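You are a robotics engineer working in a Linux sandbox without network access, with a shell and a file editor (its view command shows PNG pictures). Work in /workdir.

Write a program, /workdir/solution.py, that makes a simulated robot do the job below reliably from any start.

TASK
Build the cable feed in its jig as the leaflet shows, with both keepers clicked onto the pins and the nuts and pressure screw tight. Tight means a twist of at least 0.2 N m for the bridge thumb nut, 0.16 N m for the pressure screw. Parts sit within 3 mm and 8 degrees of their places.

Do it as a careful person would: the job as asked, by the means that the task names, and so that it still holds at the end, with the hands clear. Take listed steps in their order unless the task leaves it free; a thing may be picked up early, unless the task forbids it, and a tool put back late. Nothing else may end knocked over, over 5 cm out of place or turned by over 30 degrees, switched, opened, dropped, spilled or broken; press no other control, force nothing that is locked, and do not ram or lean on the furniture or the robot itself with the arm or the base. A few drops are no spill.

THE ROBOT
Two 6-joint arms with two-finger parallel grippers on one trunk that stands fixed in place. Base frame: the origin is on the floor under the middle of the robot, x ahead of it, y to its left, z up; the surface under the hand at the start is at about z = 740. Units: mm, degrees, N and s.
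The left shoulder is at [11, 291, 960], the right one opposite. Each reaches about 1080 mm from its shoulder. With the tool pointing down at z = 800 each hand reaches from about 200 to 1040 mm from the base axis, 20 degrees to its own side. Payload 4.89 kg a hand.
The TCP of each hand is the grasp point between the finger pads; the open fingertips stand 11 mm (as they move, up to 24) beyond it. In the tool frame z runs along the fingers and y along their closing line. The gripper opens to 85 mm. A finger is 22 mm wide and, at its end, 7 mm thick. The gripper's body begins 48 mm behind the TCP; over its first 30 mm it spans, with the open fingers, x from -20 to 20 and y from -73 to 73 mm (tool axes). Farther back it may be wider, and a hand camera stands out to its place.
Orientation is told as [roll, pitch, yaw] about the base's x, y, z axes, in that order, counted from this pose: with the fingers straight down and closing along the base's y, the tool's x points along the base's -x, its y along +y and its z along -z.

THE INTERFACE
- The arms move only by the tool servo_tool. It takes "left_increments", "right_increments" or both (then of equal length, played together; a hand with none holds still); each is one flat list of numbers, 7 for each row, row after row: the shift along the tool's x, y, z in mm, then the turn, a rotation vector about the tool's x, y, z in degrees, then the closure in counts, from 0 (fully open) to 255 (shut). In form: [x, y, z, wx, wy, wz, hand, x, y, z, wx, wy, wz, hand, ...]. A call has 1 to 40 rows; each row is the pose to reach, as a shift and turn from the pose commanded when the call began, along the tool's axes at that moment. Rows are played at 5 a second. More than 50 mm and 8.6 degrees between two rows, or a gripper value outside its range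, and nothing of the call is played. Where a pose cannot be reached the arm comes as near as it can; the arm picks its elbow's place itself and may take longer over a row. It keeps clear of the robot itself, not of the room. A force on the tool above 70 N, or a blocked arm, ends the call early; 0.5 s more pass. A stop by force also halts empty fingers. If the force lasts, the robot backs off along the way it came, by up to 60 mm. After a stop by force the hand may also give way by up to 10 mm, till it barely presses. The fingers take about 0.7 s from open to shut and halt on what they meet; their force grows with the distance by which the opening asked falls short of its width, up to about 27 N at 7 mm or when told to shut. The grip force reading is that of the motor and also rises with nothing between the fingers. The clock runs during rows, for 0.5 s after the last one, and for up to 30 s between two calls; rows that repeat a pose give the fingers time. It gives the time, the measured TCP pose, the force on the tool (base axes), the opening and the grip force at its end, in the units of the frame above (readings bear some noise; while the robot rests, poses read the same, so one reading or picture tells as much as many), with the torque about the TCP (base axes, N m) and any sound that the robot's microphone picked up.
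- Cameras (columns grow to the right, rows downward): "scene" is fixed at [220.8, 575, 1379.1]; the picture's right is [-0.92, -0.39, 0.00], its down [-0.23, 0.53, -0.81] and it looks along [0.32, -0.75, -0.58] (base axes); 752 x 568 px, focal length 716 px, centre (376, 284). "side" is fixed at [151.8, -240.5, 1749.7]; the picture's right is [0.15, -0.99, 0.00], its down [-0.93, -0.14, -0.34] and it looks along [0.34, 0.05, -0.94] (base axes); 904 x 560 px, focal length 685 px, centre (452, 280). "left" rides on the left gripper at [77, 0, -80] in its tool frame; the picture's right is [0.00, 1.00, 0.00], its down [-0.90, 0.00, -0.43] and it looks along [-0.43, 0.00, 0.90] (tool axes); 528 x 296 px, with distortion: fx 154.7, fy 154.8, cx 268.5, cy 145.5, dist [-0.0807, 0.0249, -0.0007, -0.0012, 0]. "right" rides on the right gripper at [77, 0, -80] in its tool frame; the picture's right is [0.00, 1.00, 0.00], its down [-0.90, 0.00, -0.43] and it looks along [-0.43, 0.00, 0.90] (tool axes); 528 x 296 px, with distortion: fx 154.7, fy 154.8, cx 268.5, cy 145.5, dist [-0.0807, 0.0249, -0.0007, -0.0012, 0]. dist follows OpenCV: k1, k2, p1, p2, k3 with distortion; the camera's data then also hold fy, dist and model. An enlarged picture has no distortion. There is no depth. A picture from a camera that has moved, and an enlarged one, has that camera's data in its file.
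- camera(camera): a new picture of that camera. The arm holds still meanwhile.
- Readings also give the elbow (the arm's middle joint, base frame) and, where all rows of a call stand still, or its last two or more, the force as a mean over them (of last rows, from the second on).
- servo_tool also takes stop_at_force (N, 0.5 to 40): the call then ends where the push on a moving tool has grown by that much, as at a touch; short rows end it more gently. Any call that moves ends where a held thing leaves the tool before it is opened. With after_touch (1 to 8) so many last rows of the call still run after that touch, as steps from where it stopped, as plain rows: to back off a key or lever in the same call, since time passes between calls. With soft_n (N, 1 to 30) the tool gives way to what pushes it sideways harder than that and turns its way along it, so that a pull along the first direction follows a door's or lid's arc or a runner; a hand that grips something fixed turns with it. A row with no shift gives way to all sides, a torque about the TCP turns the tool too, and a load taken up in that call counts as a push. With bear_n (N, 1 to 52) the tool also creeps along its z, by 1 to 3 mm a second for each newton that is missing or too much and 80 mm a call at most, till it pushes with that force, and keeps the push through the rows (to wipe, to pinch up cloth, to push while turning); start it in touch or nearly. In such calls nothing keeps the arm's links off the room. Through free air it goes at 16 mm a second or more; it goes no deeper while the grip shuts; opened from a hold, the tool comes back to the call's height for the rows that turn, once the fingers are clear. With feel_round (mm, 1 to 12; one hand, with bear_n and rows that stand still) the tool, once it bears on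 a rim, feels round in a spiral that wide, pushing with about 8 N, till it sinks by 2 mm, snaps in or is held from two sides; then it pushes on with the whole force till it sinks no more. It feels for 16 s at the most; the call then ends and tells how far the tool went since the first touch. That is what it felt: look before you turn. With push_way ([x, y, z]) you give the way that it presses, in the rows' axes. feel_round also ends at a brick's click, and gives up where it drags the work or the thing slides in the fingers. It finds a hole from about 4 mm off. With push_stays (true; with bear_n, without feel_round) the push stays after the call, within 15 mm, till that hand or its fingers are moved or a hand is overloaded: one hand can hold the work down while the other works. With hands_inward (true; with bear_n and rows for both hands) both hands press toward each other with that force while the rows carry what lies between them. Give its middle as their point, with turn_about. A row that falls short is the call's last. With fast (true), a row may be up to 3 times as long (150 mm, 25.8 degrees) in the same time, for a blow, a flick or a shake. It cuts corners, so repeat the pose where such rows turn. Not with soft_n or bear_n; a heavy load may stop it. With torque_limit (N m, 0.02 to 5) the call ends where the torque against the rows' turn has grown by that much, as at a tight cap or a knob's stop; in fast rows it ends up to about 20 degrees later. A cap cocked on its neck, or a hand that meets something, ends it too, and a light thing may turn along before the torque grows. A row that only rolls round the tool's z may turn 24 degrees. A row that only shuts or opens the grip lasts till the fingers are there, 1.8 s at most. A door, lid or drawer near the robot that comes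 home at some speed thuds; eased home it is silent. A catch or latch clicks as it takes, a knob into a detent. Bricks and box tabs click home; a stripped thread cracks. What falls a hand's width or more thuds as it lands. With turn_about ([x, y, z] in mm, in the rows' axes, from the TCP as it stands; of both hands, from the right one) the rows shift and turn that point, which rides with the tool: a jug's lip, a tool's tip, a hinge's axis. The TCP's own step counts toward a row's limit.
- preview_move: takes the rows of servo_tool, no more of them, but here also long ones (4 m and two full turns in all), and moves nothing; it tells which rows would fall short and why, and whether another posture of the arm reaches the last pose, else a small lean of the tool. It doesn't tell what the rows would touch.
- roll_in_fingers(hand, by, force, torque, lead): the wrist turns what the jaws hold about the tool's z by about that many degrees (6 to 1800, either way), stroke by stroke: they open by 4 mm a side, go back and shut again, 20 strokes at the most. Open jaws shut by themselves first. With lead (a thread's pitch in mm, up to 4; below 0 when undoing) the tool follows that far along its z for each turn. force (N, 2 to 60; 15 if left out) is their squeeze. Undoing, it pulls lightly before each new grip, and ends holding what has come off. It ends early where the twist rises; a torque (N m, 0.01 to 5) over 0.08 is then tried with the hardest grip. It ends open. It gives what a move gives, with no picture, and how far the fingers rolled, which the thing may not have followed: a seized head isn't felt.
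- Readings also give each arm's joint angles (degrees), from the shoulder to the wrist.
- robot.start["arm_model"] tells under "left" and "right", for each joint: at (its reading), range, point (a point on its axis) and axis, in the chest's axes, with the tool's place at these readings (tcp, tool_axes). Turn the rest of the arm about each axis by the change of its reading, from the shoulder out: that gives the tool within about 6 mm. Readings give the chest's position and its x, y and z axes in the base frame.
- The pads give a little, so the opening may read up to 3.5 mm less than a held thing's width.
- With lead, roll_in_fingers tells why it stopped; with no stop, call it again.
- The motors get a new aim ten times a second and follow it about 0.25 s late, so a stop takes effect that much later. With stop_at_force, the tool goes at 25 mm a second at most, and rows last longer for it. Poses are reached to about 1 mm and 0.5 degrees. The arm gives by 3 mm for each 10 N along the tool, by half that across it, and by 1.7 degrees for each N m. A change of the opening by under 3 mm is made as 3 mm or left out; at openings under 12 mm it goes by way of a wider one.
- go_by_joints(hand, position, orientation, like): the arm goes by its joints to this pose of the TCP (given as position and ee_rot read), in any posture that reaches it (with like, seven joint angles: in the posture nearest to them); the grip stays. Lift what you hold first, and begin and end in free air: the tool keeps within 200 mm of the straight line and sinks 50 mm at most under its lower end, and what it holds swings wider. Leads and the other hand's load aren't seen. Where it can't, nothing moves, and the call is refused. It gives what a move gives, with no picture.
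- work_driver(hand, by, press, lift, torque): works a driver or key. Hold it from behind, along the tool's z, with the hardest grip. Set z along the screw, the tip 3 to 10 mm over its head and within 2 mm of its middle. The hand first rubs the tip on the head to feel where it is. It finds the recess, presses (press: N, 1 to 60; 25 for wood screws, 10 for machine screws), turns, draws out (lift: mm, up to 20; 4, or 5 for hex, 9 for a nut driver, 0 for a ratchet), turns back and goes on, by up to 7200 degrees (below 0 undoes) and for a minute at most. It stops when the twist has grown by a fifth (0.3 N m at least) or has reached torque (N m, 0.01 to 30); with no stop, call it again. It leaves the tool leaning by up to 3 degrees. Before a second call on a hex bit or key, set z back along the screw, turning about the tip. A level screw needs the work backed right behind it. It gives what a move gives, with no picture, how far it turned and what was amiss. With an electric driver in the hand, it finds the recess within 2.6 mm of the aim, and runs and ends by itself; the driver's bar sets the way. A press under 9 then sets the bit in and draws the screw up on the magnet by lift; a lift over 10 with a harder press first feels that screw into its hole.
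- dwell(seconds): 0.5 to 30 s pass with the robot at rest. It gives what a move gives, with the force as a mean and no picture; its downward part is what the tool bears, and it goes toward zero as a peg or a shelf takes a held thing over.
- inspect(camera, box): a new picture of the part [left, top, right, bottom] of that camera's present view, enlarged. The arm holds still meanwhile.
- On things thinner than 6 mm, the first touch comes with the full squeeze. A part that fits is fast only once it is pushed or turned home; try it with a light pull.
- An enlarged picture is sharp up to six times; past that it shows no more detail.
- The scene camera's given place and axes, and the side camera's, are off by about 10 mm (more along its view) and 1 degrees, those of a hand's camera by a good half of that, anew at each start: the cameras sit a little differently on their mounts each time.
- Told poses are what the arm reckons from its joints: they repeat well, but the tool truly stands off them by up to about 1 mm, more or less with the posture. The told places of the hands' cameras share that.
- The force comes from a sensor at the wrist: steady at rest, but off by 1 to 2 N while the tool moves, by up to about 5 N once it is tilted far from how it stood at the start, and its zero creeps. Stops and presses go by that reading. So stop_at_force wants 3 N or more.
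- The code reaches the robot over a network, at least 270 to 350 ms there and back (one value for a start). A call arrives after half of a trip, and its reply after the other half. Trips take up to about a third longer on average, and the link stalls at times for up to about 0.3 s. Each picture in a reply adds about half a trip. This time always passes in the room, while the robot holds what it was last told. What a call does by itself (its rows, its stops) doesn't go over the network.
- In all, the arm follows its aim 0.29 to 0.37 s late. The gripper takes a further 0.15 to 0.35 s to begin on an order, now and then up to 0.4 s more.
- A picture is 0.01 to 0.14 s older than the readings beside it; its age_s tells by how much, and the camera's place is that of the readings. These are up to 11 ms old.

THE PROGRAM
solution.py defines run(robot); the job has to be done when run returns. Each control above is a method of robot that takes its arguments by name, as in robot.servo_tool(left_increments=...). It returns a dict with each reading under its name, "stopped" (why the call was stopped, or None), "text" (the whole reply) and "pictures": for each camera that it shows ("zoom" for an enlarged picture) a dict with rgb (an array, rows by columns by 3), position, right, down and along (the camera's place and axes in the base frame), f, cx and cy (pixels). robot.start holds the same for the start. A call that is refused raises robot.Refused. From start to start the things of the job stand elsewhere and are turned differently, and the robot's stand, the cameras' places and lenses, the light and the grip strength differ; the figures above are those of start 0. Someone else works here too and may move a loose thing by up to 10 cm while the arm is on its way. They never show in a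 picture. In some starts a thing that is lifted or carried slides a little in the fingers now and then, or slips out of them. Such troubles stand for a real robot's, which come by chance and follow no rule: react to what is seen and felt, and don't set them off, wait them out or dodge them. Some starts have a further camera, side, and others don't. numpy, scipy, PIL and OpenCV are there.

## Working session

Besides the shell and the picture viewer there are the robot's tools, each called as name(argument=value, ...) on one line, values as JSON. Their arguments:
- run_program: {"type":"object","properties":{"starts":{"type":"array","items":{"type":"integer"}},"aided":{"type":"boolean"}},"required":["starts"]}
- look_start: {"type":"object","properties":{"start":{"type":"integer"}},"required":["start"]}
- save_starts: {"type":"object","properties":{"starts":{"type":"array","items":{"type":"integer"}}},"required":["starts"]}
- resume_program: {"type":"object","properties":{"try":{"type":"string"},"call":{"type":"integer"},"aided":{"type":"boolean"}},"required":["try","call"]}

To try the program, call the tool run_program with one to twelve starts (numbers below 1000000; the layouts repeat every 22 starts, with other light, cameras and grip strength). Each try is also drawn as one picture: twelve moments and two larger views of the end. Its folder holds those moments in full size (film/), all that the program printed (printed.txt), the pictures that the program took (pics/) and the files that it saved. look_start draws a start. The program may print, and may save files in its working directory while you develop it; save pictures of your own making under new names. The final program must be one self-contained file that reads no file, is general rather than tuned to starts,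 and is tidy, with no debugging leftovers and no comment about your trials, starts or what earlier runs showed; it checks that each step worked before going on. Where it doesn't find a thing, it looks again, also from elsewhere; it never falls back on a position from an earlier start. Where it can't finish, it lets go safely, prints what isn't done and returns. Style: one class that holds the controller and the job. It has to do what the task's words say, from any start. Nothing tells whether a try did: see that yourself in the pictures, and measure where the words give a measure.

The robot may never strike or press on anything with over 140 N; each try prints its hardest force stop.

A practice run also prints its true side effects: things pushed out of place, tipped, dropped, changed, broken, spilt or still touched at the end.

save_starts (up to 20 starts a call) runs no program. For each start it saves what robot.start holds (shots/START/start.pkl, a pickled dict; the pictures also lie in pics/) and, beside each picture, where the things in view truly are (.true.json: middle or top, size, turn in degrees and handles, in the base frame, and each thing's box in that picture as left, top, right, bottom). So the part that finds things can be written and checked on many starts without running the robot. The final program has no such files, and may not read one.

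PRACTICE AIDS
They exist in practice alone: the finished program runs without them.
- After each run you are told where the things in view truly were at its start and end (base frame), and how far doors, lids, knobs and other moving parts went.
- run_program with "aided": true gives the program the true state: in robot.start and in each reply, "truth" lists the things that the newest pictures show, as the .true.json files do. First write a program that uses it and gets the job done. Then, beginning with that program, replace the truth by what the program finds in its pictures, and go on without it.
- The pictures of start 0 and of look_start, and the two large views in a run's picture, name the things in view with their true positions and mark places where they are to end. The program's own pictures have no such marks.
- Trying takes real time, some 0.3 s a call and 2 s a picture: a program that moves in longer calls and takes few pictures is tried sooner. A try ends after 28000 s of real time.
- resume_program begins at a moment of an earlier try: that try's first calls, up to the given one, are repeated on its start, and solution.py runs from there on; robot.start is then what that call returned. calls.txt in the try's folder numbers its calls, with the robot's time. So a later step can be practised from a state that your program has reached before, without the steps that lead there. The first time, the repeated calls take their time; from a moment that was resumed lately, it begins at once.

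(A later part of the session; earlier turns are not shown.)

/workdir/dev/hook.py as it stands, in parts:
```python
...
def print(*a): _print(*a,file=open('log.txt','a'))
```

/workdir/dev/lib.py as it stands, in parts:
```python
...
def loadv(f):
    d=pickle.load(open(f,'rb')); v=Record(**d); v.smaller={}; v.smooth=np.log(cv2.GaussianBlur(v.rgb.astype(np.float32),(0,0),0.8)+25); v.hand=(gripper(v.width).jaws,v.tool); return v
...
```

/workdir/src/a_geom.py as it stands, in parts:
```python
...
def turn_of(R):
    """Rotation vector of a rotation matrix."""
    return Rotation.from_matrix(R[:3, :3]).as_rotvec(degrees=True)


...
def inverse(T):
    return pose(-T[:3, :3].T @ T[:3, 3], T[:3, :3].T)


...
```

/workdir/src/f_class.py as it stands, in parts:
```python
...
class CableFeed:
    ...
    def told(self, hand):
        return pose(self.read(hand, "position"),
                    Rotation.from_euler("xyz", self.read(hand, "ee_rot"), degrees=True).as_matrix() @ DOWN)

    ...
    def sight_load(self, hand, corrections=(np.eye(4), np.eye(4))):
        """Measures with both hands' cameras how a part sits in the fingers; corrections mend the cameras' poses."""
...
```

```bash
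cd /workdir; sed -n 1,110p runs/015_start9/log.txt | cut -c1-220
```

```text
examine axle pin -> axle pin [ 13.73 124.64  13.  ] [0. 0. 1.] 0.82 0.66
plan left fit 1.9 30 [-22.77 129.34  30.53 -15.     0.     0.     0.  ]
last look 0.82 0.69 [-0.07  0.21 -0.02] [-0.   -0.02 -0.16]
clasp axle pin 16 16.0
twin [-37.    21.    49.15   0.     0.     0.     0.  ] room 1.0
watch [ -39.08 -120.44  182.51   43.47   11.65    0.    105.  ] [233, 220, 201, 137, 91, 0, 16, 7]
jig seen left 0.77 [-0.19 -0.19 -0.02] [-0.   -0.    0.01]
jig seen right 0.81 [ 0.29  0.05 -0.06] [-0.02  0.03  0.05]
   fits [0.69, 0.68, 0.68, 0.68] [0.58, 0.57, 0.48]
in hand 0.71 [-0.6  -0.05 -0.18] [ 0.   -0.16 -0.13]
   trim [ 0.12  0.2  -0.39] [-0.08 -0.01 -0.05]
   trim [ 0.12  0.2  -0.19] [-0.08 -0.01 -0.15]
   trim [-0.38 -0.6   0.91] [-0.08 -0.01 -0.15]
   trim [ 0.32  0.1  -0.49] [-0.08 -0.01  0.35]
   trim [-0.58  0.5   0.41] [ 0.42  0.09 -0.05]
   trim [0.32 0.1  0.01] [ 0.12 -0.31 -0.05]
RESULT (0, 0, 0) b8 [49.7, 32.5, 11.0] [-0.07 -0.34]
twin [-37.55  21.13  49.07   0.     0.16   0.    -0.13] room 1.5
watch [ -38.   -120.86  182.83   43.47   11.65    0.    105.  ] [235, 221, 201, 137, 92, 0, 15, 6]
jig seen left 0.74 [ 0.07 -0.04  0.  ] [-0.   -0.    0.01]
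jig seen right 0.81 [0.67 0.03 0.01] [-0.02  0.07  0.07]
   fits [0.71, 0.71, 0.72, 0.71] [0.59, 0.58, 0.5]
in hand 0.73 [-0.05 -0.15 -0.1 ] [ 0.    0.29 -0.19]
   trim [-0.3   0.48  0.06] [0.12 0.07 0.15]
   trim [-0.3   0.48 -0.04] [0.12 0.07 0.15]
   trim [ 0.6  -0.42 -0.14] [ 0.12  0.07 -0.35]
   trim [-0.4   0.38 -0.14] [-0.28 -0.22  0.15]
   trim [ 0.5  -0.32 -0.14] [0.12 0.07 0.15]
   trim [-0.3   0.28 -0.44] [ 0.12  0.07 -0.35]
RESULT (0, 0, 0) b14 [33.0, -0.3] [-0.56  0.41]
twin [-37.69  21.41  48.79   0.    -0.13   0.    -0.32] room 1.5
watch [ -36.3  -119.81  182.45   43.47   11.65    0.    105.  ] [235, 221, 199, 139, 92, 0, 14, 5]
jig seen left 0.76 [-0.    0.15  0.  ] [-0. -0.  0.]
jig seen right 0.81 [ 0.48 -0.41 -0.05] [-0.02  0.07  0.12]
   fits [0.7, 0.7, 0.69, 0.68] [0.57, 0.52, 0.49]
in hand 0.72 [-0.13  0.17  0.37] [ 0.    0.82 -0.12]
   trim [ 0.46  0.19 -0.07] [ 0.11 -0.7  -0.13]
   trim [-0.54 -0.32 -0.07] [-0.18  0.3  -0.13]
   trim [ 0.36  0.39 -0.07] [ 0.12 -0.1  -0.13]
   trim [-0.54 -0.12  0.43] [ 0.12 -0.1  -0.13]
   trim [-0.34 -0.01  0.13] [-0.18  0.3   0.37]
   trim [ 0.76  0.19 -0.17] [ 0.12 -0.1  -0.13]
RESULT (0, 0, 0) w6 [32.8, 12.2, -0.3] [-0.06 -0.03]
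twin [-38.08  21.31  48.62  -0.    -0.95   0.    -0.44] room 1.5
watch [ -37.29 -119.87  182.47   43.47   11.65    0.    105.  ] [235, 223, 210, 144, 95, 13, 14, 4]
jig seen left 0.73 [ 0.31 -0.18  0.03] [0.   0.   0.01]
jig seen right 0.81 [ 0.64 -0.34 -0.06] [-0.02  0.07  0.07]
   fits [0.72, 0.72, 0.72, 0.65] [0.58, 0.55, 0.5]
in hand 0.74 [-0.02 -0.52 -0.1 ] [ 0.    0.32 -0.03]
   trim [-0.64 -0.23  0.11] [ 0.61  0.21 -0.09]
   trim [-0.04 -0.23  0.2 ] [-0.49 -0.08  0.29]
   trim [-0.24 -0.33 -0.1 ] [ 0.31 -0.08 -0.2 ]
   trim [ 0.65  0.57 -0.2 ] [-0.08  0.32  0.3 ]
   trim [-0.24 -0.33 -0.1 ] [-0.09 -0.38 -0.2 ]
   trim [-0.24 -0.33 -0.3 ] [ 0.31  0.02 -0.2 ]
RESULT (0, 0, 0) w9 [33.3, 13.7, -0.3] [-0.07  0.05]
twin [-38.19  21.86  48.31  -0.    -1.27   0.    -0.47] room 1.5
watch [ -37.43 -119.83  182.79   43.47   11.65    0.    105.  ] [236, 224, 212, 144, 96, 17, 13, 4]
jig seen left 0.77 [ 0.04 -0.01  0.  ] [-0.   -0.    0.01]
jig seen right 0.81 [ 0.63 -0.06 -0.03] [-0.02  0.07  0.05]
   fits [0.72, 0.71, 0.71, 0.71] [0.61, 0.51, 0.51]
in hand 0.74 [ 0.27 -0.07  0.43] [0.01 0.76 0.11]
   trim [-0.19  0.11  0.39] [ 0.31 -0.02  0.2 ]
   trim [0.01 0.11 0.09] [-0.09  0.38 -0.32]
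   trim [-0.29  0.01 -0.01] [-0.09 -0.32  0.18]
   trim [-0.09  0.01 -0.11] [0.31 0.08 0.2 ]
   trim [ 0.61 -0.59 -0.51] [-0.09 -0.22 -0.32]
   trim [ 0.31  0.31 -0.41] [-0.09  0.28  0.18]
RESULT (0, 0, 0) wp6 [32.9, 13.3, -0.1] [0.37 0.34]
twin [-38.17  21.85  48.26   0.    -2.03   0.    -0.36] room 1.2
watch [ -38.46 -120.83  182.71   43.47   11.65    0.    105.  ] [235, 224, 212, 145, 96, 22, 13, 4]
jig seen left 0.71 [-0.02  0.08  0.  ] [-0.   -0.    0.01]
jig seen right 0.8 [ 0.73 -0.06 -0.03] [-0.02  0.07  0.08]
   fits [0.71, 0.71, 0.7, 0.71] [0.62, 0.56, 0.52]
in hand 0.73 [0.08 0.37 0.52] [ 0.    0.44 -0.03]
   trim [-0.36 -0.23 -0.13] [0.31 0.12 0.33]
   trim [ 0.54  0.57 -0.03] [-0.09 -0.28 -0.19]
   trim [-0.46 -0.13 -0.33] [-0.09 -0.28 -0.19]
   trim [ 0.34 -0.73  1.17] [0.31 0.12 0.33]
   trim [-0.16  0.27 -0.23] [-0.29  0.02 -0.19]
   trim [-0.16  0.17 -0.43] [0.11 0.42 0.32]
RESULT (0, -0.8, 0) b8 [33.4, 30.4, 17.9] [-0.02  0.63]
twin [-38.25  21.5   48.49   0.    -2.47   0.    -0.39] room 1.1
watch [ -38.7  -120.63  181.45   43.47   11.65    0.    105.  ] [235, 225, 212, 147, 96, 25, 13, 4]
jig seen left 0.73 [-0.07  0.13 -0.  ] [-0.   -0.    0.01]
jig seen right 0.8 [ 0.96  0.02 -0.01] [-0.02  0.07  0.09]
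   fits [0.7, 0.7, 0.7, 0.42] [0.62, 0.59, 0.51]
in hand 0.72 [ 0.22 -0.25  0.06] [0.   0.   0.01]
   trim [-0.23  0.67  0.31] [-0.29  0.12  0.3 ]
   trim [ 0.27 -0.62 -0.1 ] [ 0.41  0.12 -0.17]
   trim [ 0.37 -0.42 -0.2 ] [-0.29  0.12  0.3 ]
   trim [-0.63  0.17  0.51] [ 0.01 -0.18 -0.19]
   trim [-0.63  0.17  0.51] [ 0.01 -0.18 -0.19]
   trim [1.07 0.28 0.4 ] [0.41 0.22 0.33]
RESULT (0, -0.8, 0) b14 [49.5, 28.3, 5.3] [-0.18  0.35]
twin [-38.02  21.74  48.55   0.    -2.47   0.    -0.38] room 0.9
watch [ -39.39 -120.41  181.55   43.47   11.65    0.    105.  ] [235, 224, 212, 149, 96, 27, 13, 4]
jig seen left 0.74 [ 0.13 -0.    0.01] [-0. -0.  0.]
jig seen right 0.8 [ 0.98  0.01 -0.  ] [-0.02  0.07  0.1 ]
   fits [0.71, 0.69, 0.7, 0.7] [0.6, 0.56, 0.52]
in hand 0.73 [-0.19 -0.05 -0.35] [-0.01 -0.55 -0.07]
   trim [-0.62  0.21 -0.22] [ 0.41 -0.24 -0.01]
   trim [ 0.78 -0.29  0.28] [ 0.11  0.17 -0.02]
   trim [-0.22  0.61  0.18] [ 0.11  0.17 -0.02]
   trim [-0.42 -1.09  0.58] [-0.29 -0.13  0.47]
   trim [ 0.07  0.51 -0.42] [ 0.11  0.17 -0.22]
   trim [0.58 0.11 0.58] [-0.29 -0.13 -0.13]
RESULT (0, -0.8, 0) w6 [50.1] [-0.55  0.36]
twin [-38.03  21.84  48.56  -0.    -1.92   0.    -0.45] room 1.1
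watch [ -38.66 -119.26  180.28   43.47   11.65    0.    105.  ] [234, 223, 211, 144, 95, 17, 13, 4]
```

```bash
cd /workdir; grep -E "jig seen|in hand" runs/015_start9/log.txt | paste - - - | cut -c1-230; ls runs/015_start9 | head -20; ls runs/015_start9/pics | tail -5; cat dev/hook.py; cat dev/h_job.py; cat dev/lib.py
```

```text
jig seen left 0.77 [-0.19 -0.19 -0.02] [-0.   -0.    0.01]	jig seen right 0.81 [ 0.29  0.05 -0.06] [-0.02  0.03  0.05]	in hand 0.71 [-0.6  -0.05 -0.18] [ 0.   -0.16 -0.13]
jig seen left 0.74 [ 0.07 -0.04  0.  ] [-0.   -0.    0.01]	jig seen right 0.81 [0.67 0.03 0.01] [-0.02  0.07  0.07]	in hand 0.73 [-0.05 -0.15 -0.1 ] [ 0.    0.29 -0.19]
jig seen left 0.76 [-0.    0.15  0.  ] [-0. -0.  0.]	jig seen right 0.81 [ 0.48 -0.41 -0.05] [-0.02  0.07  0.12]	in hand 0.72 [-0.13  0.17  0.37] [ 0.    0.82 -0.12]
jig seen left 0.73 [ 0.31 -0.18  0.03] [0.   0.   0.01]	jig seen right 0.81 [ 0.64 -0.34 -0.06] [-0.02  0.07  0.07]	in hand 0.74 [-0.02 -0.52 -0.1 ] [ 0.    0.32 -0.03]
jig seen left 0.77 [ 0.04 -0.01  0.  ] [-0.   -0.    0.01]	jig seen right 0.81 [ 0.63 -0.06 -0.03] [-0.02  0.07  0.05]	in hand 0.74 [ 0.27 -0.07  0.43] [0.01 0.76 0.11]
jig seen left 0.71 [-0.02  0.08  0.  ] [-0.   -0.    0.01]	jig seen right 0.8 [ 0.73 -0.06 -0.03] [-0.02  0.07  0.08]	in hand 0.73 [0.08 0.37 0.52] [ 0.    0.44 -0.03]
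jig seen left 0.73 [-0.07  0.13 -0.  ] [-0.   -0.    0.01]	jig seen right 0.8 [ 0.96  0.02 -0.01] [-0.02  0.07  0.09]	in hand 0.72 [ 0.22 -0.25  0.06] [0.   0.   0.01]
jig seen left 0.74 [ 0.13 -0.    0.01] [-0. -0.  0.]	jig seen right 0.8 [ 0.98  0.01 -0.  ] [-0.02  0.07  0.1 ]	in hand 0.73 [-0.19 -0.05 -0.35] [-0.01 -0.55 -0.07]
jig seen left 0.76 [ 0.09 -0.09  0.01] [-0.   -0.    0.01]	jig seen right 0.8 [ 0.79 -0.06 -0.03] [-0.03  0.07  0.07]	in hand 0.72 [ 0.01 -0.35 -0.29] [-0.   -0.15  0.03]
jig seen left 0.74 [0.21 0.12 0.02] [-0.  0. -0.]	jig seen right 0.8 [ 0.56 -0.2  -0.05] [-0.03  0.07  0.09]	in hand 0.72 [-0.04  0.45 -0.59] [-0.01 -1.07  0.08]
jig seen left 0.74 [ 0.26 -0.1   0.02] [0. 0. 0.]	jig seen right 0.8 [ 0.87  0.11 -0.03] [-0.03  0.06  0.08]	in hand 0.72 [ 0.11  0.16 -0.24] [-0.   -0.39 -0.  ]
jig seen left 0.75 [0.18 0.13 0.01] [-0.  0. -0.]	jig seen right 0.81 [ 0.58  0.14 -0.01] [-0.03  0.08  0.06]	in hand 0.72 [-0.18 -0.41  0.67] [ 0.01  1.36 -0.04]
jig seen left 0.77 [-0.12  0.19 -0.02] [-0.   -0.    0.01]	jig seen right 0.78 [ 1.12 -0.02 -0.08] [-0.03  0.07  0.11]	in hand 0.72 [0.27 0.42 0.81] [0.02 1.52 0.19]
jig seen left 0.79 [0.44 0.25 0.04] [-0.    0.   -0.01]	jig seen right 0.8 [ 0.99 -0.11 -0.07] [-0.03  0.06  0.08]	in hand 0.72 [-0.29 -0.14  0.22] [-0.    0.26 -0.03]
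jig seen left 0.74 [0.32 0.25 0.03] [-0.    0.   -0.01]	jig seen right 0.8 [ 0.98  0.22 -0.03] [-0.03  0.07  0.09]	in hand 0.72 [ 0.15 -0.22  0.16] [-0.    0.   -0.02]
jig seen left 0.76 [0.58 0.22 0.05] [-0.    0.   -0.01]	jig seen right 0.8 [0.77 0.27 0.01] [-0.03  0.07  0.08]	in hand 0.72 [-0.01  0.13  0.31] [0.   0.4  0.05]
jig seen left 0.83 [0.26 0.18 0.02] [-0.    0.   -0.01]	jig seen right 0.81 [0.81 0.32 0.01] [-0.03  0.07  0.08]	in hand 0.72 [ 0.3  -0.11  0.21] [-0.    0.16 -0.06]
jig seen left 0.75 [0.35 0.37 0.03] [-0.    0.   -0.01]	jig seen right 0.8 [ 0.83  0.22 -0.02] [-0.03  0.07  0.08]	in hand 0.72 [ 0.03  0.23 -0.24] [ 0.   -0.05  0.01]
jig seen left 0.76 [0.44 0.29 0.04] [-0.    0.   -0.01]	jig seen right 0.8 [0.89 0.35 0.01] [-0.03  0.07  0.06]	in hand 0.72 [-0.11 -0.09  0.25] [ 0.    0.25 -0.01]
jig seen left 0.8 [0.67 0.29 0.08] [ 0.    0.01 -0.02]	jig seen right 0.78 [1.2  0.36 0.  ] [-0.03  0.06  0.1 ]	in hand 0.71 [-0.24 -0.05 -0.15] [-0.   -0.32 -0.02]
jig seen left 0.75 [0.38 0.31 0.03] [-0.    0.   -0.01]	jig seen right 0.8 [ 1.01  0.24 -0.02] [-0.03  0.07  0.09]	in hand 0.73 [ 0.21  0.12 -0.19] [-0.01  0.32 -0.12]
jig seen left 0.72 [0.77 0.16 0.07] [ 0.    0.   -0.02]	jig seen right 0.8 [1.04 0.42 0.  ] [-0.03  0.07  0.12]	in hand 0.73 [-0.27  0.06 -0.35] [-0.01 -0.93  0.01]
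jig seen left 0.72 [0.69 0.17 0.07] [-0.    0.   -0.01]	jig seen right 0.79 [1.16 0.47 0.01] [-0.03  0.06  0.11]	in hand 0.71 [ 0.31  0.51 -0.28] [-0.02 -0.9  -0.19]
jig seen left 0.72 [0.42 0.27 0.04] [-0.    0.   -0.01]	jig seen right 0.79 [ 1.15  0.16 -0.02] [-0.03  0.07  0.11]	in hand 0.74 [ 0.2  -0.34 -0.76] [-0.01 -0.73 -0.16]
jig seen left 0.73 [0.32 0.23 0.03] [-0.    0.   -0.01]	jig seen right 0.79 [ 1.16  0.18 -0.01] [-0.03  0.07  0.11]	in hand 0.73 [-0.02  0.12  0.12] [-0.01 -0.38 -0.1 ]
jig seen left 0.7 [ 0.52 -0.05  0.04] [ 0.  0. -0.]	jig seen right 0.79 [ 1.16 -0.33 -0.04] [-0.02  0.07  0.12]	in hand 0.73 [-0.03 -0.29 -0.66] [-0.01 -0.91  0.15]
jig seen left 0.78 [ 0.6  -0.05  0.06] [ 0.    0.   -0.01]	jig seen right 0.75 [ 1.25 -0.29 -0.06] [-0.02  0.07  0.06]	in hand 0.7 [0.02 0.09 0.2 ] [0.   0.13 0.19]
jig seen left 0.77 [ 0.58 -0.1   0.05] [ 0.  0. -0.]	jig seen right 0.79 [ 0.99 -0.21 -0.05] [-0.02  0.07  0.1 ]	in hand 0.72 [ 0.35 -0.27  0.5 ] [0.01 1.01 0.07]
jig seen left 0.78 [ 0.76 -0.04  0.07] [ 0.    0.   -0.01]	jig seen right 0.79 [ 1.04 -0.17 -0.05] [-0.02  0.07  0.09]	in hand 0.71 [-0.3   0.28  0.31] [0.01 0.53 0.15]
jig seen left 0.77 [ 0.51 -0.03  0.04] [ 0.  0. -0.]	jig seen right 0.61 [ 1.21  0.07 -0.08] [-0.01  0.04 -0.03]	in hand 0.71 [ 0.34 -0.17  0.48] [ 0.    0.7  -0.04]
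calls.txt
film
film.png
log.txt
pics
printed.txt
s042_02_grasp_1.jpg
s043_02_sight_jig_2.jpg
s044_02_sight_jig_3.jpg
s045_02_sight_load_4.jpg
s046_02_sight_load_5.jpg
s047_02_sight_jig_6.jpg
s048_02_sight_jig_7.jpg
s049_02_sight_load_8.jpg
s050_02_sight_load_9.jpg
s051_02_sight_jig_0.jpg
s052_02_sight_jig_1.jpg
s053_02_sight_load_2.jpg
s054_02_sight_load_3.jpg
s055_02_sight_jig_4.jpg
692_zoom.png
693_zoom.json
693_zoom.png
694_zoom.json
694_zoom.png
import pickle, time, os, base64, zlib, traceback
np.set_printoptions(suppress=True, linewidth=250, precision=2, legacy='1.25')
KIND={k.name:k for k,_ in STEPS}
def slim(v):
    d={k:x for k,x in vars(v).items() if k not in('smooth','smaller','hand')}
    d['tool']=v.hand[1]; d['width']=v.width; return d
class Counter:
    def __init__(s,r): s.r=r; s.n=0; s.start=r.start; s.Refused=r.Refused
    def __getattr__(s,k):
        f=getattr(s.r,k)
        def g(**a):
            s.n+=1; rep=f(**a)
            for l in rep.get('text','').splitlines():
                if any(w in l.lower() for w in('sound','click','thud','crack','heard')): print('  SOUND',s.n,l[:200])
            return rep
        return g
class Dev(CableFeed):
    n=0; tag=''
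    def __init__(self,robot): CableFeed.__init__(self,Counter(robot))
    def look(self,hand,point,span):
        v=CableFeed.look(self,hand,point,span); v.width=round(self.width(hand)); v.who=hand.name; v.base=hand.base; v.lens=hand.lens
        import sys; who=sys._getframe(1).f_code.co_name
        v.name=f'v{self.n:03d}_{self.tag}_{who}'; self.n+=1
        v.held=(hand.load.kind.name,hand.load.grip,hand.load.width) if hand.load else None
        v.done=[(p.kind.name,p.pose) for p in self.fitted]
        if who not in('calibrate','find_bench'): pickle.dump(slim(v),open(v.name+'.pkl','wb'))
        return v
    def trace(self,hand,options):
        r=self.reply
        if r['stopped'] or options:
            print('  call',self.robot.n,hand.name,options,'at',self.tool(hand)[:3,3],'off aim',(self.tool(hand)-self.aimed(hand))[:3,3],'F',self.read(hand,'wrist_force'),'w',self.width(hand),'|',(r['stopped'] or '')[:90])
    def sketch(self,v,*items,screens=()):
        im=v.rgb[:,:,::-1].copy(); back=inverse(v.eye); self.k=getattr(self,'k',0)+1
        for body,T in items:
            _,px,_,_=seen_edges(v,body,back@T,[(b,back@P) for b,P in [v.hand,*screens]])
            for p in px.round().astype(int): im[p[1],p[0]]=(0,255,0)
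        cv2.putText(im,v.name,(3,13),0,0.45,(0,0,255),1)
        cv2.imwrite(f's{v.name[1:]}_{self.k%10}.jpg',im,[cv2.IMWRITE_JPEG_QUALITY,93])
    def save(self):
        pack=lambda L:[{**vars(p),'kind':p.kind.name} for p in L]
        hs=[{**vars(h),'optics':{**h.optics,'rgb':None},'load':None} for h in self.hands]
        st=dict(hands=hs,loose=pack(self.loose),fitted=pack(self.fitted),heights=self.heights.astype(np.int16),calls=self.robot.n,n=self.n)
        open(f'state{len(self.fitted):02d}.txt','w').write(base64.b64encode(zlib.compress(pickle.dumps(st))).decode())
    @classmethod
    def restore(cls,robot,text):
        st=pickle.loads(zlib.decompress(base64.b64decode(text)))
        j=cls.__new__(cls); j.robot=Counter(robot); j.robot.n=st['calls']; j.n=st['n']; j.heard=''
        j.hands=[Record(**h) for h in st['hands']]; j.left,j.right=j.hands
        for h in j.hands: h.optics['rgb']=np.zeros((296,528,3),np.uint8)
        un=lambda L:[Record(**{**p,'kind':KIND[p['kind']]}) for p in L]
        j.loose,j.fitted,j.heights=un(st['loose']),un(st['fitted']),st['heights'].astype(np.float32)
        j.reply=j.robot.dwell(seconds=0.5)
        return j
_print=print
def print(*a): _print(*a,file=open('log.txt','a'))
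def run(robot):
    j=Dev.restore(robot,STATE) if STATE else Dev(robot)
    t0=time.time()
    try:
        if not STATE: j.prepare()
        for kind,seat in STEPS[len(j.fitted):UNTIL]:
            j.reply=j.robot.dwell(seconds=0.5); j.save(); j.tag=f'{len(j.fitted):02d}'
            print('=== step',len(j.fitted),kind.name,'call',j.robot.n,'clock',j.reply['clock'],'real',round(time.time()-t0))
            j.step(kind,seat)
        j.reply=j.robot.dwell(seconds=0.5); j.save()
        print('=== end call',j.robot.n)
    except Exception:
        print(traceback.format_exc()); _print('FAILED at',len(j.fitted))
    j.withdraw()
import sys,glob,pickle,time,json
sys.path.insert(0,'/workdir')
exec(''.join(open(f).read() for f in sorted(glob.glob('/workdir/src/*.py'))))
np.set_printoptions(suppress=True, linewidth=200, precision=2)
def loadv(f):
    d=pickle.load(open(f,'rb')); v=Record(**d); v.smaller={}; v.smooth=np.log(cv2.GaussianBlur(v.rgb.astype(np.float32),(0,0),0.8)+25); v.hand=(gripper(v.width).jaws,v.tool); return v
def draw(v,items,s=1,screens=True,im=None):
    if im is None: im=cv2.resize(v.rgb[:,:,::-1].copy(),None,fx=s,fy=s,interpolation=cv2.INTER_CUBIC)
    back=inverse(v.eye)
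    for it in items:
        body,T=it[:2]; col=it[2] if len(it)>2 else (0,255,0)
        _,px,_,_=seen_edges(v,body,back@T,[(v.hand[0],back@v.hand[1])] if screens else ())
        for p in px:
            q=((p+.5)*s-.5).round().astype(int); im[q[1],q[0]]=col
            if s>1: im[q[1]+1,q[0]]=col;im[q[1],q[0]+1]=col
    cv2.putText(im,getattr(v,'name',''),(3,13),0,0.45,(0,0,255),1)
    return im
def tile(ims,cols,out='/workdir/pics/m.png'):
    h=max(i.shape[0] for i in ims);w=max(i.shape[1] for i in ims)
    ims=[np.pad(i,((0,h-i.shape[0]),(0,w-i.shape[1]),(0,0))) for i in ims]
    while len(ims)%cols: ims.append(np.zeros_like(ims[0]))
    cv2.imwrite(out,np.vstack([np.hstack(ims[i:i+cols]) for i in range(0,len(ims),cols)]))
```

```bash
cd /workdir; cat src/d_spot.py; cat src/e_plan.py
```

```text
# ---------------------------------------------------------------- recognising loose parts

def ground(x, y):
    """The height of the board or the table."""
    return np.where((x > BOARD[0]) & (x < BOARD[1]) & (y > BOARD[2]) & (y < BOARD[3]), 0.0, TABLE_Z)


def alike(kind, A, B):
    """The angle between two poses of a part, but for the turns that leave it the same."""
    relative = A[:3, :3].T @ B[:3, :3]
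    twins = kind.twins[:, :3, :3]
    if kind.axis is None:
        return np.degrees(np.arccos(np.clip((np.einsum("nij,ij->n", twins, relative).max() - 1) / 2, -1, 1)))
    return np.degrees(np.arccos(np.clip((twins @ kind.axis @ (relative @ kind.axis)).max(), -1, 1)))


def resting_poses(kind):
    """The ways in which a part can lie on a level surface at the origin."""
    if not hasattr(kind, "lying"):
        kind.lying, step = [], 180 / np.ceil(kind.radius / 1.9)
        for up, yaw in itertools.product(kind.rests, np.arange(0, 360, step)):
            T = pose(R=turn(Z * yaw) @ swing(up, Z))
            if all(alike(kind, T, other) > 0.4 * step for other in kind.lying):
                kind.lying.append(shifted(T, -Z * carry(T, kind.body.skin)[:, 2].min()))
    return kind.lying


def float_of(kind, T):
    """How high a part at a pose stands over the ground."""
    points = carry(T, kind.body.skin)
    return (points[:, 2] - ground(points[:, 0], points[:, 1])).min()


def put_down(kind, T):
    """A seen pose, set exactly on the ground or in its holder if it nearly rests there."""
    R = T[:3, :3]
    if kind.axis is not None:
        axis = R @ kind.axis
        level = unit(np.cross(Z, axis + 1e-6 * X))
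        R = np.roll(np.column_stack([axis, level, np.cross(axis, level)]), kind.axis.argmax(), 1)
    for home in kind.homes:
        if gap(home, T)[0] < 5 and alike(kind, home, T) < 14:
            return pose((*T[:2, 3], home[2, 3]))
    up = max((R @ twin[:3, :3] @ unit(rest) for twin in kind.twins for rest in kind.rests), key=lambda up: up[2])
    T = pose(T[:3, 3], swing(up, Z) @ R if angle(up, Z) < 8 else R)
    return shifted(T, -Z * float_of(kind, T)) if abs(float_of(kind, T)) < 3 else T


def likeliest(finds):
    return max(finds, key=lambda find: find.score)


def finds_of(views, kind, poses, reach, grain, screens=()):
    """Searches for a part at and round some poses; gives a find for each, the best first."""
    return [Record(kind=kind, pose=T, score=score)
            for score, T in search(views, kind.outline, poses, reach, kind.colours, grain, screens)]


def settle(views, find, grain, screens=FIXTURES):
    """Fits a find that is nearly right to the edges in the views."""
    T, _ = refine(views, find.kind.body, find.pose, [8, 8, 8, 15, 15, 15], grain * np.array([3, 2, 1.5, 1]), screens)
    return finds_of(views, find.kind, [T], 0, grain, screens)[0]


def climb(views, find, grain):
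    """Tilts, turns and lifts a find for as long as that makes it score better."""
    twist = min(12, 300 / find.kind.radius)
    for _ in range(6):
        T = find.pose
        tries = [pose(T[:3, 3], turn(a * axis) @ T[:3, :3]) for axis in (X * 9, Y * 9, Z * twist / 2) for a in SIDES]
        tries += [shifted(T, a * Z * rise) for a in SIDES for rise in (3, 8)]
        better = finds_of(views, find.kind, tries, 4 * grain, grain)[0]
        if better.score < find.score + 0.005:
            break
        find = better
    return likeliest([find, settle(views, find, grain)])


def recognise(views, kind, spot, reach, grain, hints=()):
    """The likeliest find of a part that lies near a spot; hints are poses worth trying."""
    poses = [shifted(T, (*spot, ground(*spot))) for T in resting_poses(kind)]
    for outward in (X, -X, Y, -Y):
        if ground(*(spot + kind.radius * outward[:2])) < ground(*(spot - kind.radius * outward[:2])):
            poses += [shifted(T, (*spot, TABLE_Z - ground(*spot))) for T in resting_poses(kind)]
            for T, tilt in itertools.product(resting_poses(kind), (12, 24, 36)):
                T = pose((*spot, 0), turn(np.cross(Z, outward) * tilt) @ T[:3, :3])
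                poses.append(shifted(T, -Z * float_of(kind, T)))
    leads = []
    for find in finds_of(views, kind, poses, reach, grain):
        if len(leads) < 3 and all(alike(kind, find.pose, other.pose) > 25 for other in leads):
            leads.append(find)
    if leads[0].score > 0.35:
        leads = [climb(views, find, grain) for find in leads]
    for hint in [*hints, *kind.homes]:
        if np.linalg.norm(hint[:2, 3] - spot) < reach + 10:
            leads.append(settle(views, finds_of(views, kind, [hint], 5, grain, FIXTURES)[0], grain))
            leads[-1].score += 0.08
    return likeliest(leads)


def polish(views, find):
    """Fits a find closely to near views; the part is taken to rest squarely unless the views say otherwise."""
    kind = find.kind
    T, found = refine(views, kind.body, find.pose, [3, 3, 3, 8, 8, 8], FINE, FIXTURES)
    for tilt in (X * 9, X * -9, Y * 9, Y * -9) * (found < 0.75):
        start = pose(find.pose[:3, 3], turn(tilt) @ find.pose[:3, :3])
        T, found = max((T, found), refine(views, kind.body, start, [6, 6, 6, 12, 12, 12], (4, 3, 2, *FINE), FIXTURES),
                       key=lambda fit: fit[1])
    rested, kept = refine(views, kind.body, put_down(kind, T), [3, 3, 0.4, 0.3, 0.3, 5], (2, *FINE), FIXTURES)
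    return Record(kind=kind, pose=put_down(kind, rested) if kept > found - 0.08 else T, score=find.score, found=found)


def in_fingers(views, load, tool, screens):
    """Where the views show a held part, which may have slid and turned between the pads, and how well they show it."""
    kind, pads = load.kind, tool @ pose((finger_reach(load.width) - 6) * Z)
    expected, step = tool @ load.grip, min(8, 130 / kind.radius)
    slides = [pads @ nudge((0, 0, z, 0, tilt, 0)) @ inverse(pads) @ expected
              for z in np.arange(-4.5, 9.1, 1.5) for tilt in step * np.arange(-(27 // step), 27 // step + 1)]
    leads = finds_of(views, kind, [spun_like(kind, T, expected) for T in slides], 6, 0.7, screens)[:3]
    fits = [refine(views, kind.body, T, [2, 1, 2, 0.7, 4, 0.7], (1.8, *FINE), screens, tool[:3, :3])
            for T in [expected] + [lead.pose for lead in leads]]
    print("   fits", [round(f, 2) for _, f in fits], [round(lead.score, 2) for lead in leads])  # DEV
    return max([(fits[0][0], fits[0][1] + 0.02), *fits[1:]], key=lambda fit: fit[1])


def silhouette(view, body, T):
    """The pixels of a view that a body covers."""
    mask = np.zeros(view.size[::-1], np.uint8)
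    boxes = list(zip(body.low, body.high))
    for radius, centre, axis, half in body.rods:
        boxes.append([centre + a * np.where(np.eye(3)[axis], half, 0.9 * radius) for a in SIDES])
    for low, high in boxes:
        corners = carry(inverse(view.eye) @ T, list(itertools.product(*zip(low, high))))
        if corners[:, 2].min() > 10:
            cv2.fillConvexPoly(mask, cv2.convexHull(np.round(project(view, corners)).astype(np.int32)), 1)
    return mask


def disc(size):
    return cv2.getStructuringElement(cv2.MORPH_ELLIPSE, (int(size) | 1, int(size) | 1))


CELL = 3.0
GRID_X, GRID_Y = np.arange(-270, 301, CELL), np.arange(-480, 481, CELL)


def erase(views, body, T, colours):
    """Strikes a known thing's colours out of the survey views."""
    for view in views:
        view.free &= (cv2.dilate(silhouette(view, body, T), disc(5)) == 0) | ~np.isin(view.colours, colours)


def gather(views, masks, height, unseen=0.0):
    """The mean of the views' masks on the grid, at a height over the ground."""
    total, count = 0, 0
    for view, mask in zip(views, masks):
        pixels, shown = from_above(view, GRID_X, GRID_Y, ground(GRID_X[:, None], GRID_Y) + height)
        shown &= sample(view.hidden, pixels) == 0
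        total, count = total + shown * sample(mask.astype(np.float32), pixels), count + shown
    return np.where(count > 0, total / np.maximum(count, 1), unseen)


def keep_out(views):
    """The cells of the grid that are taken by large things beside the board, or lie beyond the table."""
    taken = gather(views, [~np.isin(view.colours, ("wood", "mat")) for view in views], 0, 1.0) > 0.5
    taken = (taken & (ground(GRID_X[:, None], GRID_Y) < 0)).astype(np.uint8)
    taken = binary_fill_holes(cv2.morphologyEx(taken, cv2.MORPH_CLOSE, disc(3))).astype(np.uint8)
    return cv2.morphologyEx(taken, cv2.MORPH_OPEN, disc(54 / CELL))


def on_table(taken):
    return taken * (GRID_X[:, None] > -190)


def leads_for(views, kind, taken, most):
    """Spots where the views show patches of a part's colours that nothing else explains."""
    heat = gather(views, [np.isin(view.colours, kind.colours) & view.free for view in views], 12).astype(np.float32)
    barred = (cv2.dilate(taken, disc(3)) > 0) | (cv2.blur(heat * on_table(taken), (13, 13)) > 0.06)
    heat = cv2.GaussianBlur(heat * ~barred, (0, 0), 0.35 * kind.radius / CELL)
    peaks = np.argwhere((heat == cv2.dilate(heat, disc(1.2 * kind.radius / CELL))) & (heat > 0.06))
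    peaks = peaks[np.argsort(-heat[tuple(peaks.T)])[:most]]
    return [np.array([GRID_X[i], GRID_Y[j]]) for i, j in peaks]


def best_views(views, spot, radius):
    """The three views that show a spot most directly."""
    def awkwardness(view):
        point = np.array([*spot, 10.0])
        ahead = carry(inverse(view.eye), point)
        pixel, room = project(view, ahead), min(radius, 30) * view.f / ahead[2]
        inside = (pixel > room).all() and (pixel < view.size - room).all()
        back = inverse(view.hand[1])
        clear = open_to(view.hand[0], carry(back, [point]), carry(back, view.eye[:3, 3]), 2)[0]
        return angle(view.eye[:3, 3] - point, Z) + 100 * (not (inside and clear))

    ranked = sorted(views, key=awkwardness)
    return ranked[:1] + [view for view in ranked[1:3] if awkwardness(view) < 100]


def overlap(a, b):
    """Whether two finds claim the same room."""
    return (gap(a.pose, b.pose)[0] < 12
            or clearance(carry(a.pose, a.kind.body.skin[::5]), [(b.kind.body, b.pose)]) < -4)


def take_stock(views, wanted, fitted):
    """Finds the wanted kinds of loose parts in survey views; gives them and the cells that large things take."""
    smalls = [coarse(view, view.point, 1.0) for view in views]
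    for small, view in zip(smalls, views):
        small.hidden = cv2.dilate(silhouette(small, *view.hand), disc(5))
        small.free = small.hidden == 0
    erase(smalls, JIG, np.eye(4), ("grey", "black", "red"))
    erase(smalls, HOLDERS, np.eye(4), ("grey",))
    for part in fitted:
        erase(smalls, part.kind.body, part.pose, part.kind.colours + ["grey", "black"])
    taken = keep_out(smalls)
    parts = []
    for group in LOOKALIKES:
        missing = [kind for kind in wanted if any(kind is other for other in group)]
        kinds = [kind for kind in group if any(kind is other for other in missing)]
        if not kinds:
            continue
        spots = [home[:2, 3] for kind in kinds for home in kind.homes]
        spots += [spot for spot in leads_for(smalls, kinds[0], taken, len(missing) + 2)
                  if all(np.linalg.norm(spot - home) > 9 for home in spots)]
        readings = [{kind.name: recognise(best_views(views, spot, kind.radius), kind, spot, 8 + 0.35 * kind.radius, 1.2)
                     for kind in kinds} for spot in spots]
        things, table = list(parts), []
        for reading in sorted(readings, key=lambda reading: -likeliest(reading.values()).score):
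            print("   ", [(f.kind.name, f.pose[:3, 3].round(), round(f.score, 2)) for f in reading.values()]) if VERBOSE else 0  # DEV
            if not any(overlap(likeliest(reading.values()), thing) for thing in things):
                things.append(likeliest(reading.values()))
                table.append([reading[kind.name] for kind in missing])
        scores = np.reshape([[find.score for find in row] for row in table], (-1, len(missing)))
        for i, j in zip(*linear_sum_assignment(np.maximum(scores, 0.6), maximize=True)):
            if scores[i, j] > 0.6:
                parts.append(table[i][j])
                parts[-1].pose = put_down(missing[j], parts[-1].pose)
                erase(smalls, missing[j].body, table[i][j].pose, missing[j].colours + ["grey", "black"])
    return parts, taken
VERBOSE = False  # DEV


# ---------------------------------------------------------------- planning grips and ways

TRAVEL_Z = 160.0
STAND_OFF = 45.0


def upright(tips, yaw=0.0):
    """The pose of the open tool that points down with its fingertips at a point."""
    return pose(np.array(tips) + finger_reach(85) * Z, turn(Z * yaw) @ DOWN)


def backed(T, by):
    """A tool pose drawn back along the fingers."""
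    return T @ pose(-by * Z)


def attitude(T):
    """A tool pose as position, lean and yaw, so that poses can be blended."""
    lean = swing(-Z, T[:3, 2])
    level = lean.T @ T[:3, :3] @ DOWN
    return np.r_[T[:3, 3], turn_of(lean), np.degrees(np.arctan2(level[1, 0], level[0, 0]))]


def between(A, B, stride, twist=8.0):
    """Poses from A to B, at most a stride and a twist apart."""
    a, b = attitude(A), attitude(B)
    n = int(max(np.linalg.norm(b[:3] - a[:3]) / stride, (np.linalg.norm(b[3:6] - a[3:6]) + abs(b[6] - a[6])) / twist)) + 1
    return [pose(x[:3], turn(x[3:6]) @ turn(Z * x[6]) @ DOWN) for x in np.linspace(a, b, n + 1)[1:]]


def leans_and_yaws(poses):
    """How far each of many tool poses leans, and how far it is turned about the vertical."""
    level = poses[:, :3, :3] @ DOWN
    yaws = np.arctan2(level[:, 1, 0] - level[:, 0, 1], level[:, 0, 0] + level[:, 1, 1])
    return np.degrees(np.arccos(np.clip(level[:, 2, 2], -1, 1))), np.degrees(yaws)


def spun_like(kind, T, like):
    """A part's pose, turned about the part's own axis of symmetry to be as near as it can to another."""
    if kind.axis is None:
        return T
    return pose(T[:3, 3], swing(like[:3, :3] @ kind.axis, T[:3, :3] @ kind.axis) @ like[:3, :3])


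def heights_of(taken):
    """How high the large things beside the board may rise over each cell of the grid."""
    depth = CELL * cv2.distanceTransform(on_table(taken).astype(np.uint8), cv2.DIST_L2, 5)
    return TABLE_Z + np.where(depth > 0, np.minimum(1.8 * depth + 5, 280), -20).astype(np.float32)


def height_at(heights, points):
    cells = np.round((points[:, :2] - (GRID_X[0], GRID_Y[0])) / CELL).astype(int)
    return heights[tuple(np.clip(cells, 0, np.array(heights.shape) - 1).T)]


def room_for(T, width, obstacles, heights):
    """The least distance of the hand, at a pose and an opening, from the things round it."""
    points = carry(T, gripper(round(width)).skin)
    return min(clearance(points, obstacles, 6.0), 0.5 * (points[:, 2] - height_at(heights, points)).min() + 1)


def receptions(kind, grip, width):
    """The ways in which a second hand can take a part that the first holds with this grip, the easiest first.

    Yields its hold and its pose in the first hand's frame.
    """
    options = [(hold, grip @ twin @ hold.tool) for hold in kind.holds for twin in kind.twins]
    options = [(hold, T) for hold, T in options if angle(T[:3, 2], Z) > 70]
    shut, open_ = ([(gripper(round(width + play)), np.eye(4))] for play in (0, 9))
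    for hold, T in sorted(options, key=lambda option: option[0].cost + angle(option[1][:3, 2], Z) / 15)[:60]:
        coming, holding = gripper(round(hold.width + 10)).skin, gripper(round(hold.width)).skin
        if (all(clearance(carry(backed(T, by), coming), shut, 4) > 2 for by in (0, 12, 30))
                and all(clearance(carry(pose(Z * by) @ T, holding), open_, 4) > 2 for by in (0, 12, 30))):
            yield hold, T


def plan_grasps(part, purpose, obstacles, heights):
    """The best ways of taking a part in order to "fit", "pass" or "shift" it, each a hold, a tool pose and an opening."""
    kind = part.kind
    if not hasattr(kind, "catches"):
        kind.catches = passing_holds(*kind.sites)
    holds = kind.holds if purpose == "fit" else kind.catches
    tools = (part.pose @ kind.twins[:, None] @ np.array([hold.tool for hold in holds])).reshape(-1, 4, 4)
    leans, yaws = leans_and_yaws(tools)
    costs = np.tile([hold.cost for hold in holds], len(kind.twins)) + leans / 8 + np.abs(yaws) / 60
    costs += 12 * np.abs(tools[:, 2, 1]) * (purpose != "fit")
    costs[(leans > 52) | (np.abs(yaws) > 112) | (tools[:, 2, 3] < carry(part.pose, kind.body.skin)[:, 2].min() + 12)] = np.inf
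    plans, tried = [], set()
    for i in np.argsort(costs):
        hold, T = holds[i % len(holds)], tools[i]
        if not np.isfinite(costs[i]) or len(tried) > 1500 or sum(plan.cost < costs[i] for plan in plans) > 2:
            break
        mark = (T.round(1) + 0.0).tobytes()
        if mark in tried:
            continue
        tried.add(mark)
        if not hasattr(hold, "free"):
            hold.free = clearance(carry(hold.tool, gripper(round(hold.width)).skin), [(kind.body, np.eye(4))]) > -0.7
        least = room_for(T, hold.width, obstacles, heights) if hold.free else 0
        if least < 1.5:
            continue
        cost = costs[i]
        if purpose == "pass":
            if not hasattr(hold, "onward"):
                hold.onward = next(receptions(kind, inverse(hold.tool), hold.width), None)
            if hold.onward is None:
                continue
            cost += hold.onward[0].cost / 2 + max(angle(hold.onward[1][:3, 2], Z) - 90, 0) / 5
        way = [backed(T, by) for by in (0, 10, 25)] + [shifted(backed(T, STAND_OFF), Z * by) for by in (0, 40, 100)]
        for play in (14, 8):
            room = min(least, *(room_for(step, hold.width + play, obstacles, heights) for step in way))
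            if room > 1.5:
                plans.append(Record(hold=hold, tool=T, opening=hold.width + play,
                                    cost=cost + 2 * max(4 - room, 0) + (14 - play) / 4))
    return sorted(plans, key=lambda plan: plan.cost)


def free_spot(kind, obstacles, heights, side):
    """A spot on the ground with room for a part and the hand, as near to the board's end on one side as may be."""
    def merit(spot):
        near = spot + np.array([[0, 0, 8], [0, 0, 40], [0, 0, 100]])
        rim = spot + (kind.radius + 25) * np.array([X, -X, Y, -Y])
        if (ground(rim[:, 0], rim[:, 1]) != spot[2]).any() or height_at(heights, rim).max() > TABLE_Z:
            return -np.inf
        return clearance(near, obstacles, kind.radius + 55) - np.linalg.norm(spot - (-70, side * 200, 0)) / 30

    spots = [np.array([x, y, ground(x, y)]) for x in range(-110, 190, 15) for y in range(-420, 421, 15) if abs(y) > 90]
    return max(spots, key=merit)


def meeting(relative, toward, point):
    """The giving hand's pose at which both hands lean alike from above, the giver pointing toward a level direction."""
    down, across = unit(Z + relative[:3, 2]), unit(Z - relative[:3, 2])
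    own = np.column_stack([across, down, np.cross(across, down)])
    R = np.column_stack([toward, -Z, np.cross(toward, -Z)]) @ own.T
    return pose(point - 20 * R[:, 2], R)
```

```bash
cd /workdir; export OMP_NUM_THREADS=1 OPENBLAS_NUM_THREADS=1; cat src/a_geom.py | sed -n 1,75p; grep -n "def make_view" -A16 src/c_edges.py; cat > dev/t_mount.py <<'E'
from lib import *
for f in sorted(glob.glob('runs/015_start9/v*sight_load.pkl'))[:30]:
    v=loadv(f)
    M=inverse(inverse(v.base)@v.tool)@v.told
    print(v.who,M[:3,3],turn_of(M), v.told[:3,3])
E
python3 dev/t_mount.py; cat runs/015_start9/pics/694_zoom.json; tail -5 runs/015_start9/calls.txt | cut -c1-400
```

```text
import functools
import itertools
from types import SimpleNamespace as Record

import cv2
import numpy as np
from scipy.ndimage import binary_fill_holes
from scipy.optimize import least_squares, linear_sum_assignment
from scipy.spatial.transform import Rotation

X, Y, Z = np.eye(3)


# ---------------------------------------------------------------- rigid motions (mm, degrees)

def unit(v):
    v = np.asarray(v, float)
    return v / np.maximum(np.linalg.norm(v, axis=-1, keepdims=True), 1e-9)


def turn(vector):
    """Rotation matrix of a rotation vector."""
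    return cv2.Rodrigues(np.radians(np.asarray(vector, float)))[0]


def turn_of(R):
    """Rotation vector of a rotation matrix."""
    return Rotation.from_matrix(R[:3, :3]).as_rotvec(degrees=True)


def pose(p=(0, 0, 0), R=None):
    T = np.eye(4)
    T[:3, 3] = p
    if R is not None:
        T[:3, :3] = R
    return T


def spin(vector):
    return pose(R=turn(vector))


def nudge(x):
    """Pose of six numbers: a shift and a rotation vector."""
    return pose(x[:3], turn(x[3:6]))


def inverse(T):
    return pose(-T[:3, :3].T @ T[:3, 3], T[:3, :3].T)


def carry(T, points):
    return np.asarray(points, float) @ T[:3, :3].T + T[:3, 3]


def shifted(T, by):
    return pose(T[:3, 3] + by, T[:3, :3])


def angle(a, b):
    return float(np.degrees(np.arccos(np.clip(unit(a) @ unit(b), -1, 1))))


def swing(a, b):
    """The smallest rotation that takes direction a to direction b."""
    axis = np.cross(unit(a), unit(b))
    if np.linalg.norm(axis) < 1e-6:
        axis = np.cross(a, X if abs(unit(a)[0]) < 0.8 else Y)
    return turn(unit(axis) * angle(a, b))


def gap(A, B):
    """Distance and angle between two poses."""
    return np.linalg.norm(A[:3, 3] - B[:3, 3]), np.linalg.norm(turn_of(A[:3, :3].T @ B[:3, :3]))

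103:def make_view(picture):
104-    """A picture with its told camera pose and the smoothed logarithm of its colours."""
105-    u, _, vt = np.linalg.svd(np.stack([picture["right"], picture["down"], picture["along"]], 1))
106-    rgb = np.asarray(picture["rgb"])
107-    return Record(rgb=rgb, told=pose(picture["position"], u @ vt), f=float(picture["f"]),
108-                  centre=np.array([picture["cx"], picture["cy"]]) - 0.5, size=np.array(rgb.shape[1::-1]), smaller={},
109-                  smooth=np.log(cv2.GaussianBlur(rgb.astype(np.float32), (0, 0), 0.8) + 25))
left [ 76.14  -0.17 -80.37] [-19.96 -20.11  88.35] [322.4 -33.3 887.2]
right [ 76.42   0.27 -80.4 ] [-19.79 -19.97  88.43] [ 498.8 -282.9  942.7]
left [ 76.18   0.08 -80.44] [-20.   -20.07  88.37] [323.1 -33.4 887.5]
right [ 76.34   0.1  -80.61] [-19.85 -19.93  88.35] [ 499.5 -283.6  942.8]
left [ 75.98   0.37 -80.4 ] [-19.98 -20.13  88.43] [324.  -32.8 886.1]
right [ 76.54   0.22 -80.51] [-19.86 -19.92  88.37] [ 500.8 -282.5  942.6]
left [ 76.07  -0.13 -80.58] [-20.01 -20.14  88.4 ] [320.7 -32.7 884.9]
right [ 76.73   0.3  -80.15] [-19.92 -20.    88.36] [ 499.4 -282.3  942.7]
left [ 76.05  -0.14 -80.49] [-19.93 -20.07  88.36] [320.5 -31.5 884.1]
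right [ 76.52   0.29 -80.36] [-19.84 -19.92  88.37] [ 499.4 -282.3  942.7]
left [ 76.22   0.09 -80.25] [-20.03 -20.07  88.36] [318.8 -32.5 883.4]
right [ 76.42   0.1  -80.53] [-19.87 -19.91  88.37] [ 498.8 -283.   942.7]
left [ 76.19  -0.18 -80.02] [-20.01 -20.06  88.39] [317.4 -33.  880.8]
right [ 76.31  -0.09 -80.71] [-19.87 -19.92  88.36] [ 499.  -283.1  941.8]
left [ 76.14  -0.26 -80.25] [-20.01 -20.08  88.39] [316.8 -32.3 881.1]
right [ 76.38  -0.09 -80.64] [-19.87 -19.92  88.36] [ 499.  -283.1  941.8]
left [ 76.21  -0.56 -80.33] [-20.   -20.06  88.45] [319.2 -31.7 881.9]
right [ 76.5    0.   -80.48] [-19.86 -19.91  88.38] [ 499.5 -282.2  940.7]
left [ 76.05   0.12 -80.4 ] [-19.94 -20.07  88.44] [319.  -30.7 882.6]
right [ 76.52   0.32 -80.5 ] [-19.87 -19.9   88.38] [ 499.3 -282.4  941.7]
left [ 76.1    0.24 -80.37] [-19.99 -20.14  88.42] [322.2 -32.9 884.7]
right [ 76.45   0.32 -80.57] [-19.84 -19.92  88.36] [ 500.2 -282.9  941.8]
left [ 75.68  -0.35 -80.5 ] [-19.94 -20.04  88.4 ] [322.3 -33.5 887.7]
right [ 76.35   0.41 -80.05] [-19.95 -20.    88.37] [ 498.6 -282.9  944.7]
left [ 76.08   0.31 -80.28] [-20.02 -20.09  88.42] [321.4 -32.4 884.2]
right [ 76.38  -0.12 -80.5 ] [-19.85 -19.92  88.36] [ 502.1 -283.   944.7]
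left [ 75.99   0.1  -80.51] [-20.   -20.17  88.37] [316.6 -33.5 882.1]
right [ 76.66   0.24 -79.94] [-19.92 -19.99  88.35] [ 498.6 -282.6  943.8]
left [ 75.9   -0.16 -80.42] [-19.93 -20.06  88.38] [317.  -32.3 881.9]
right [ 76.59  -0.09 -80.43] [-19.87 -19.91  88.36] [ 499.4 -281.8  943.8]
{"position": [501.5, -282.4, 943.0], "right": [-0.9667, -0.2558, -0.002], "down": [-0.0886, 0.3275, 0.9407], "along": [-0.24, 0.9095, -0.3393], "f": 832.4, "cx": 238.7, "cy": 309.6, "age_s": 0.043}644 1204.8 s servo_tool
645 1208.8 s servo_tool
646 1214.5 s servo_tool
647 1220.3 s servo_tool
648 1224.0 s servo_tool
```

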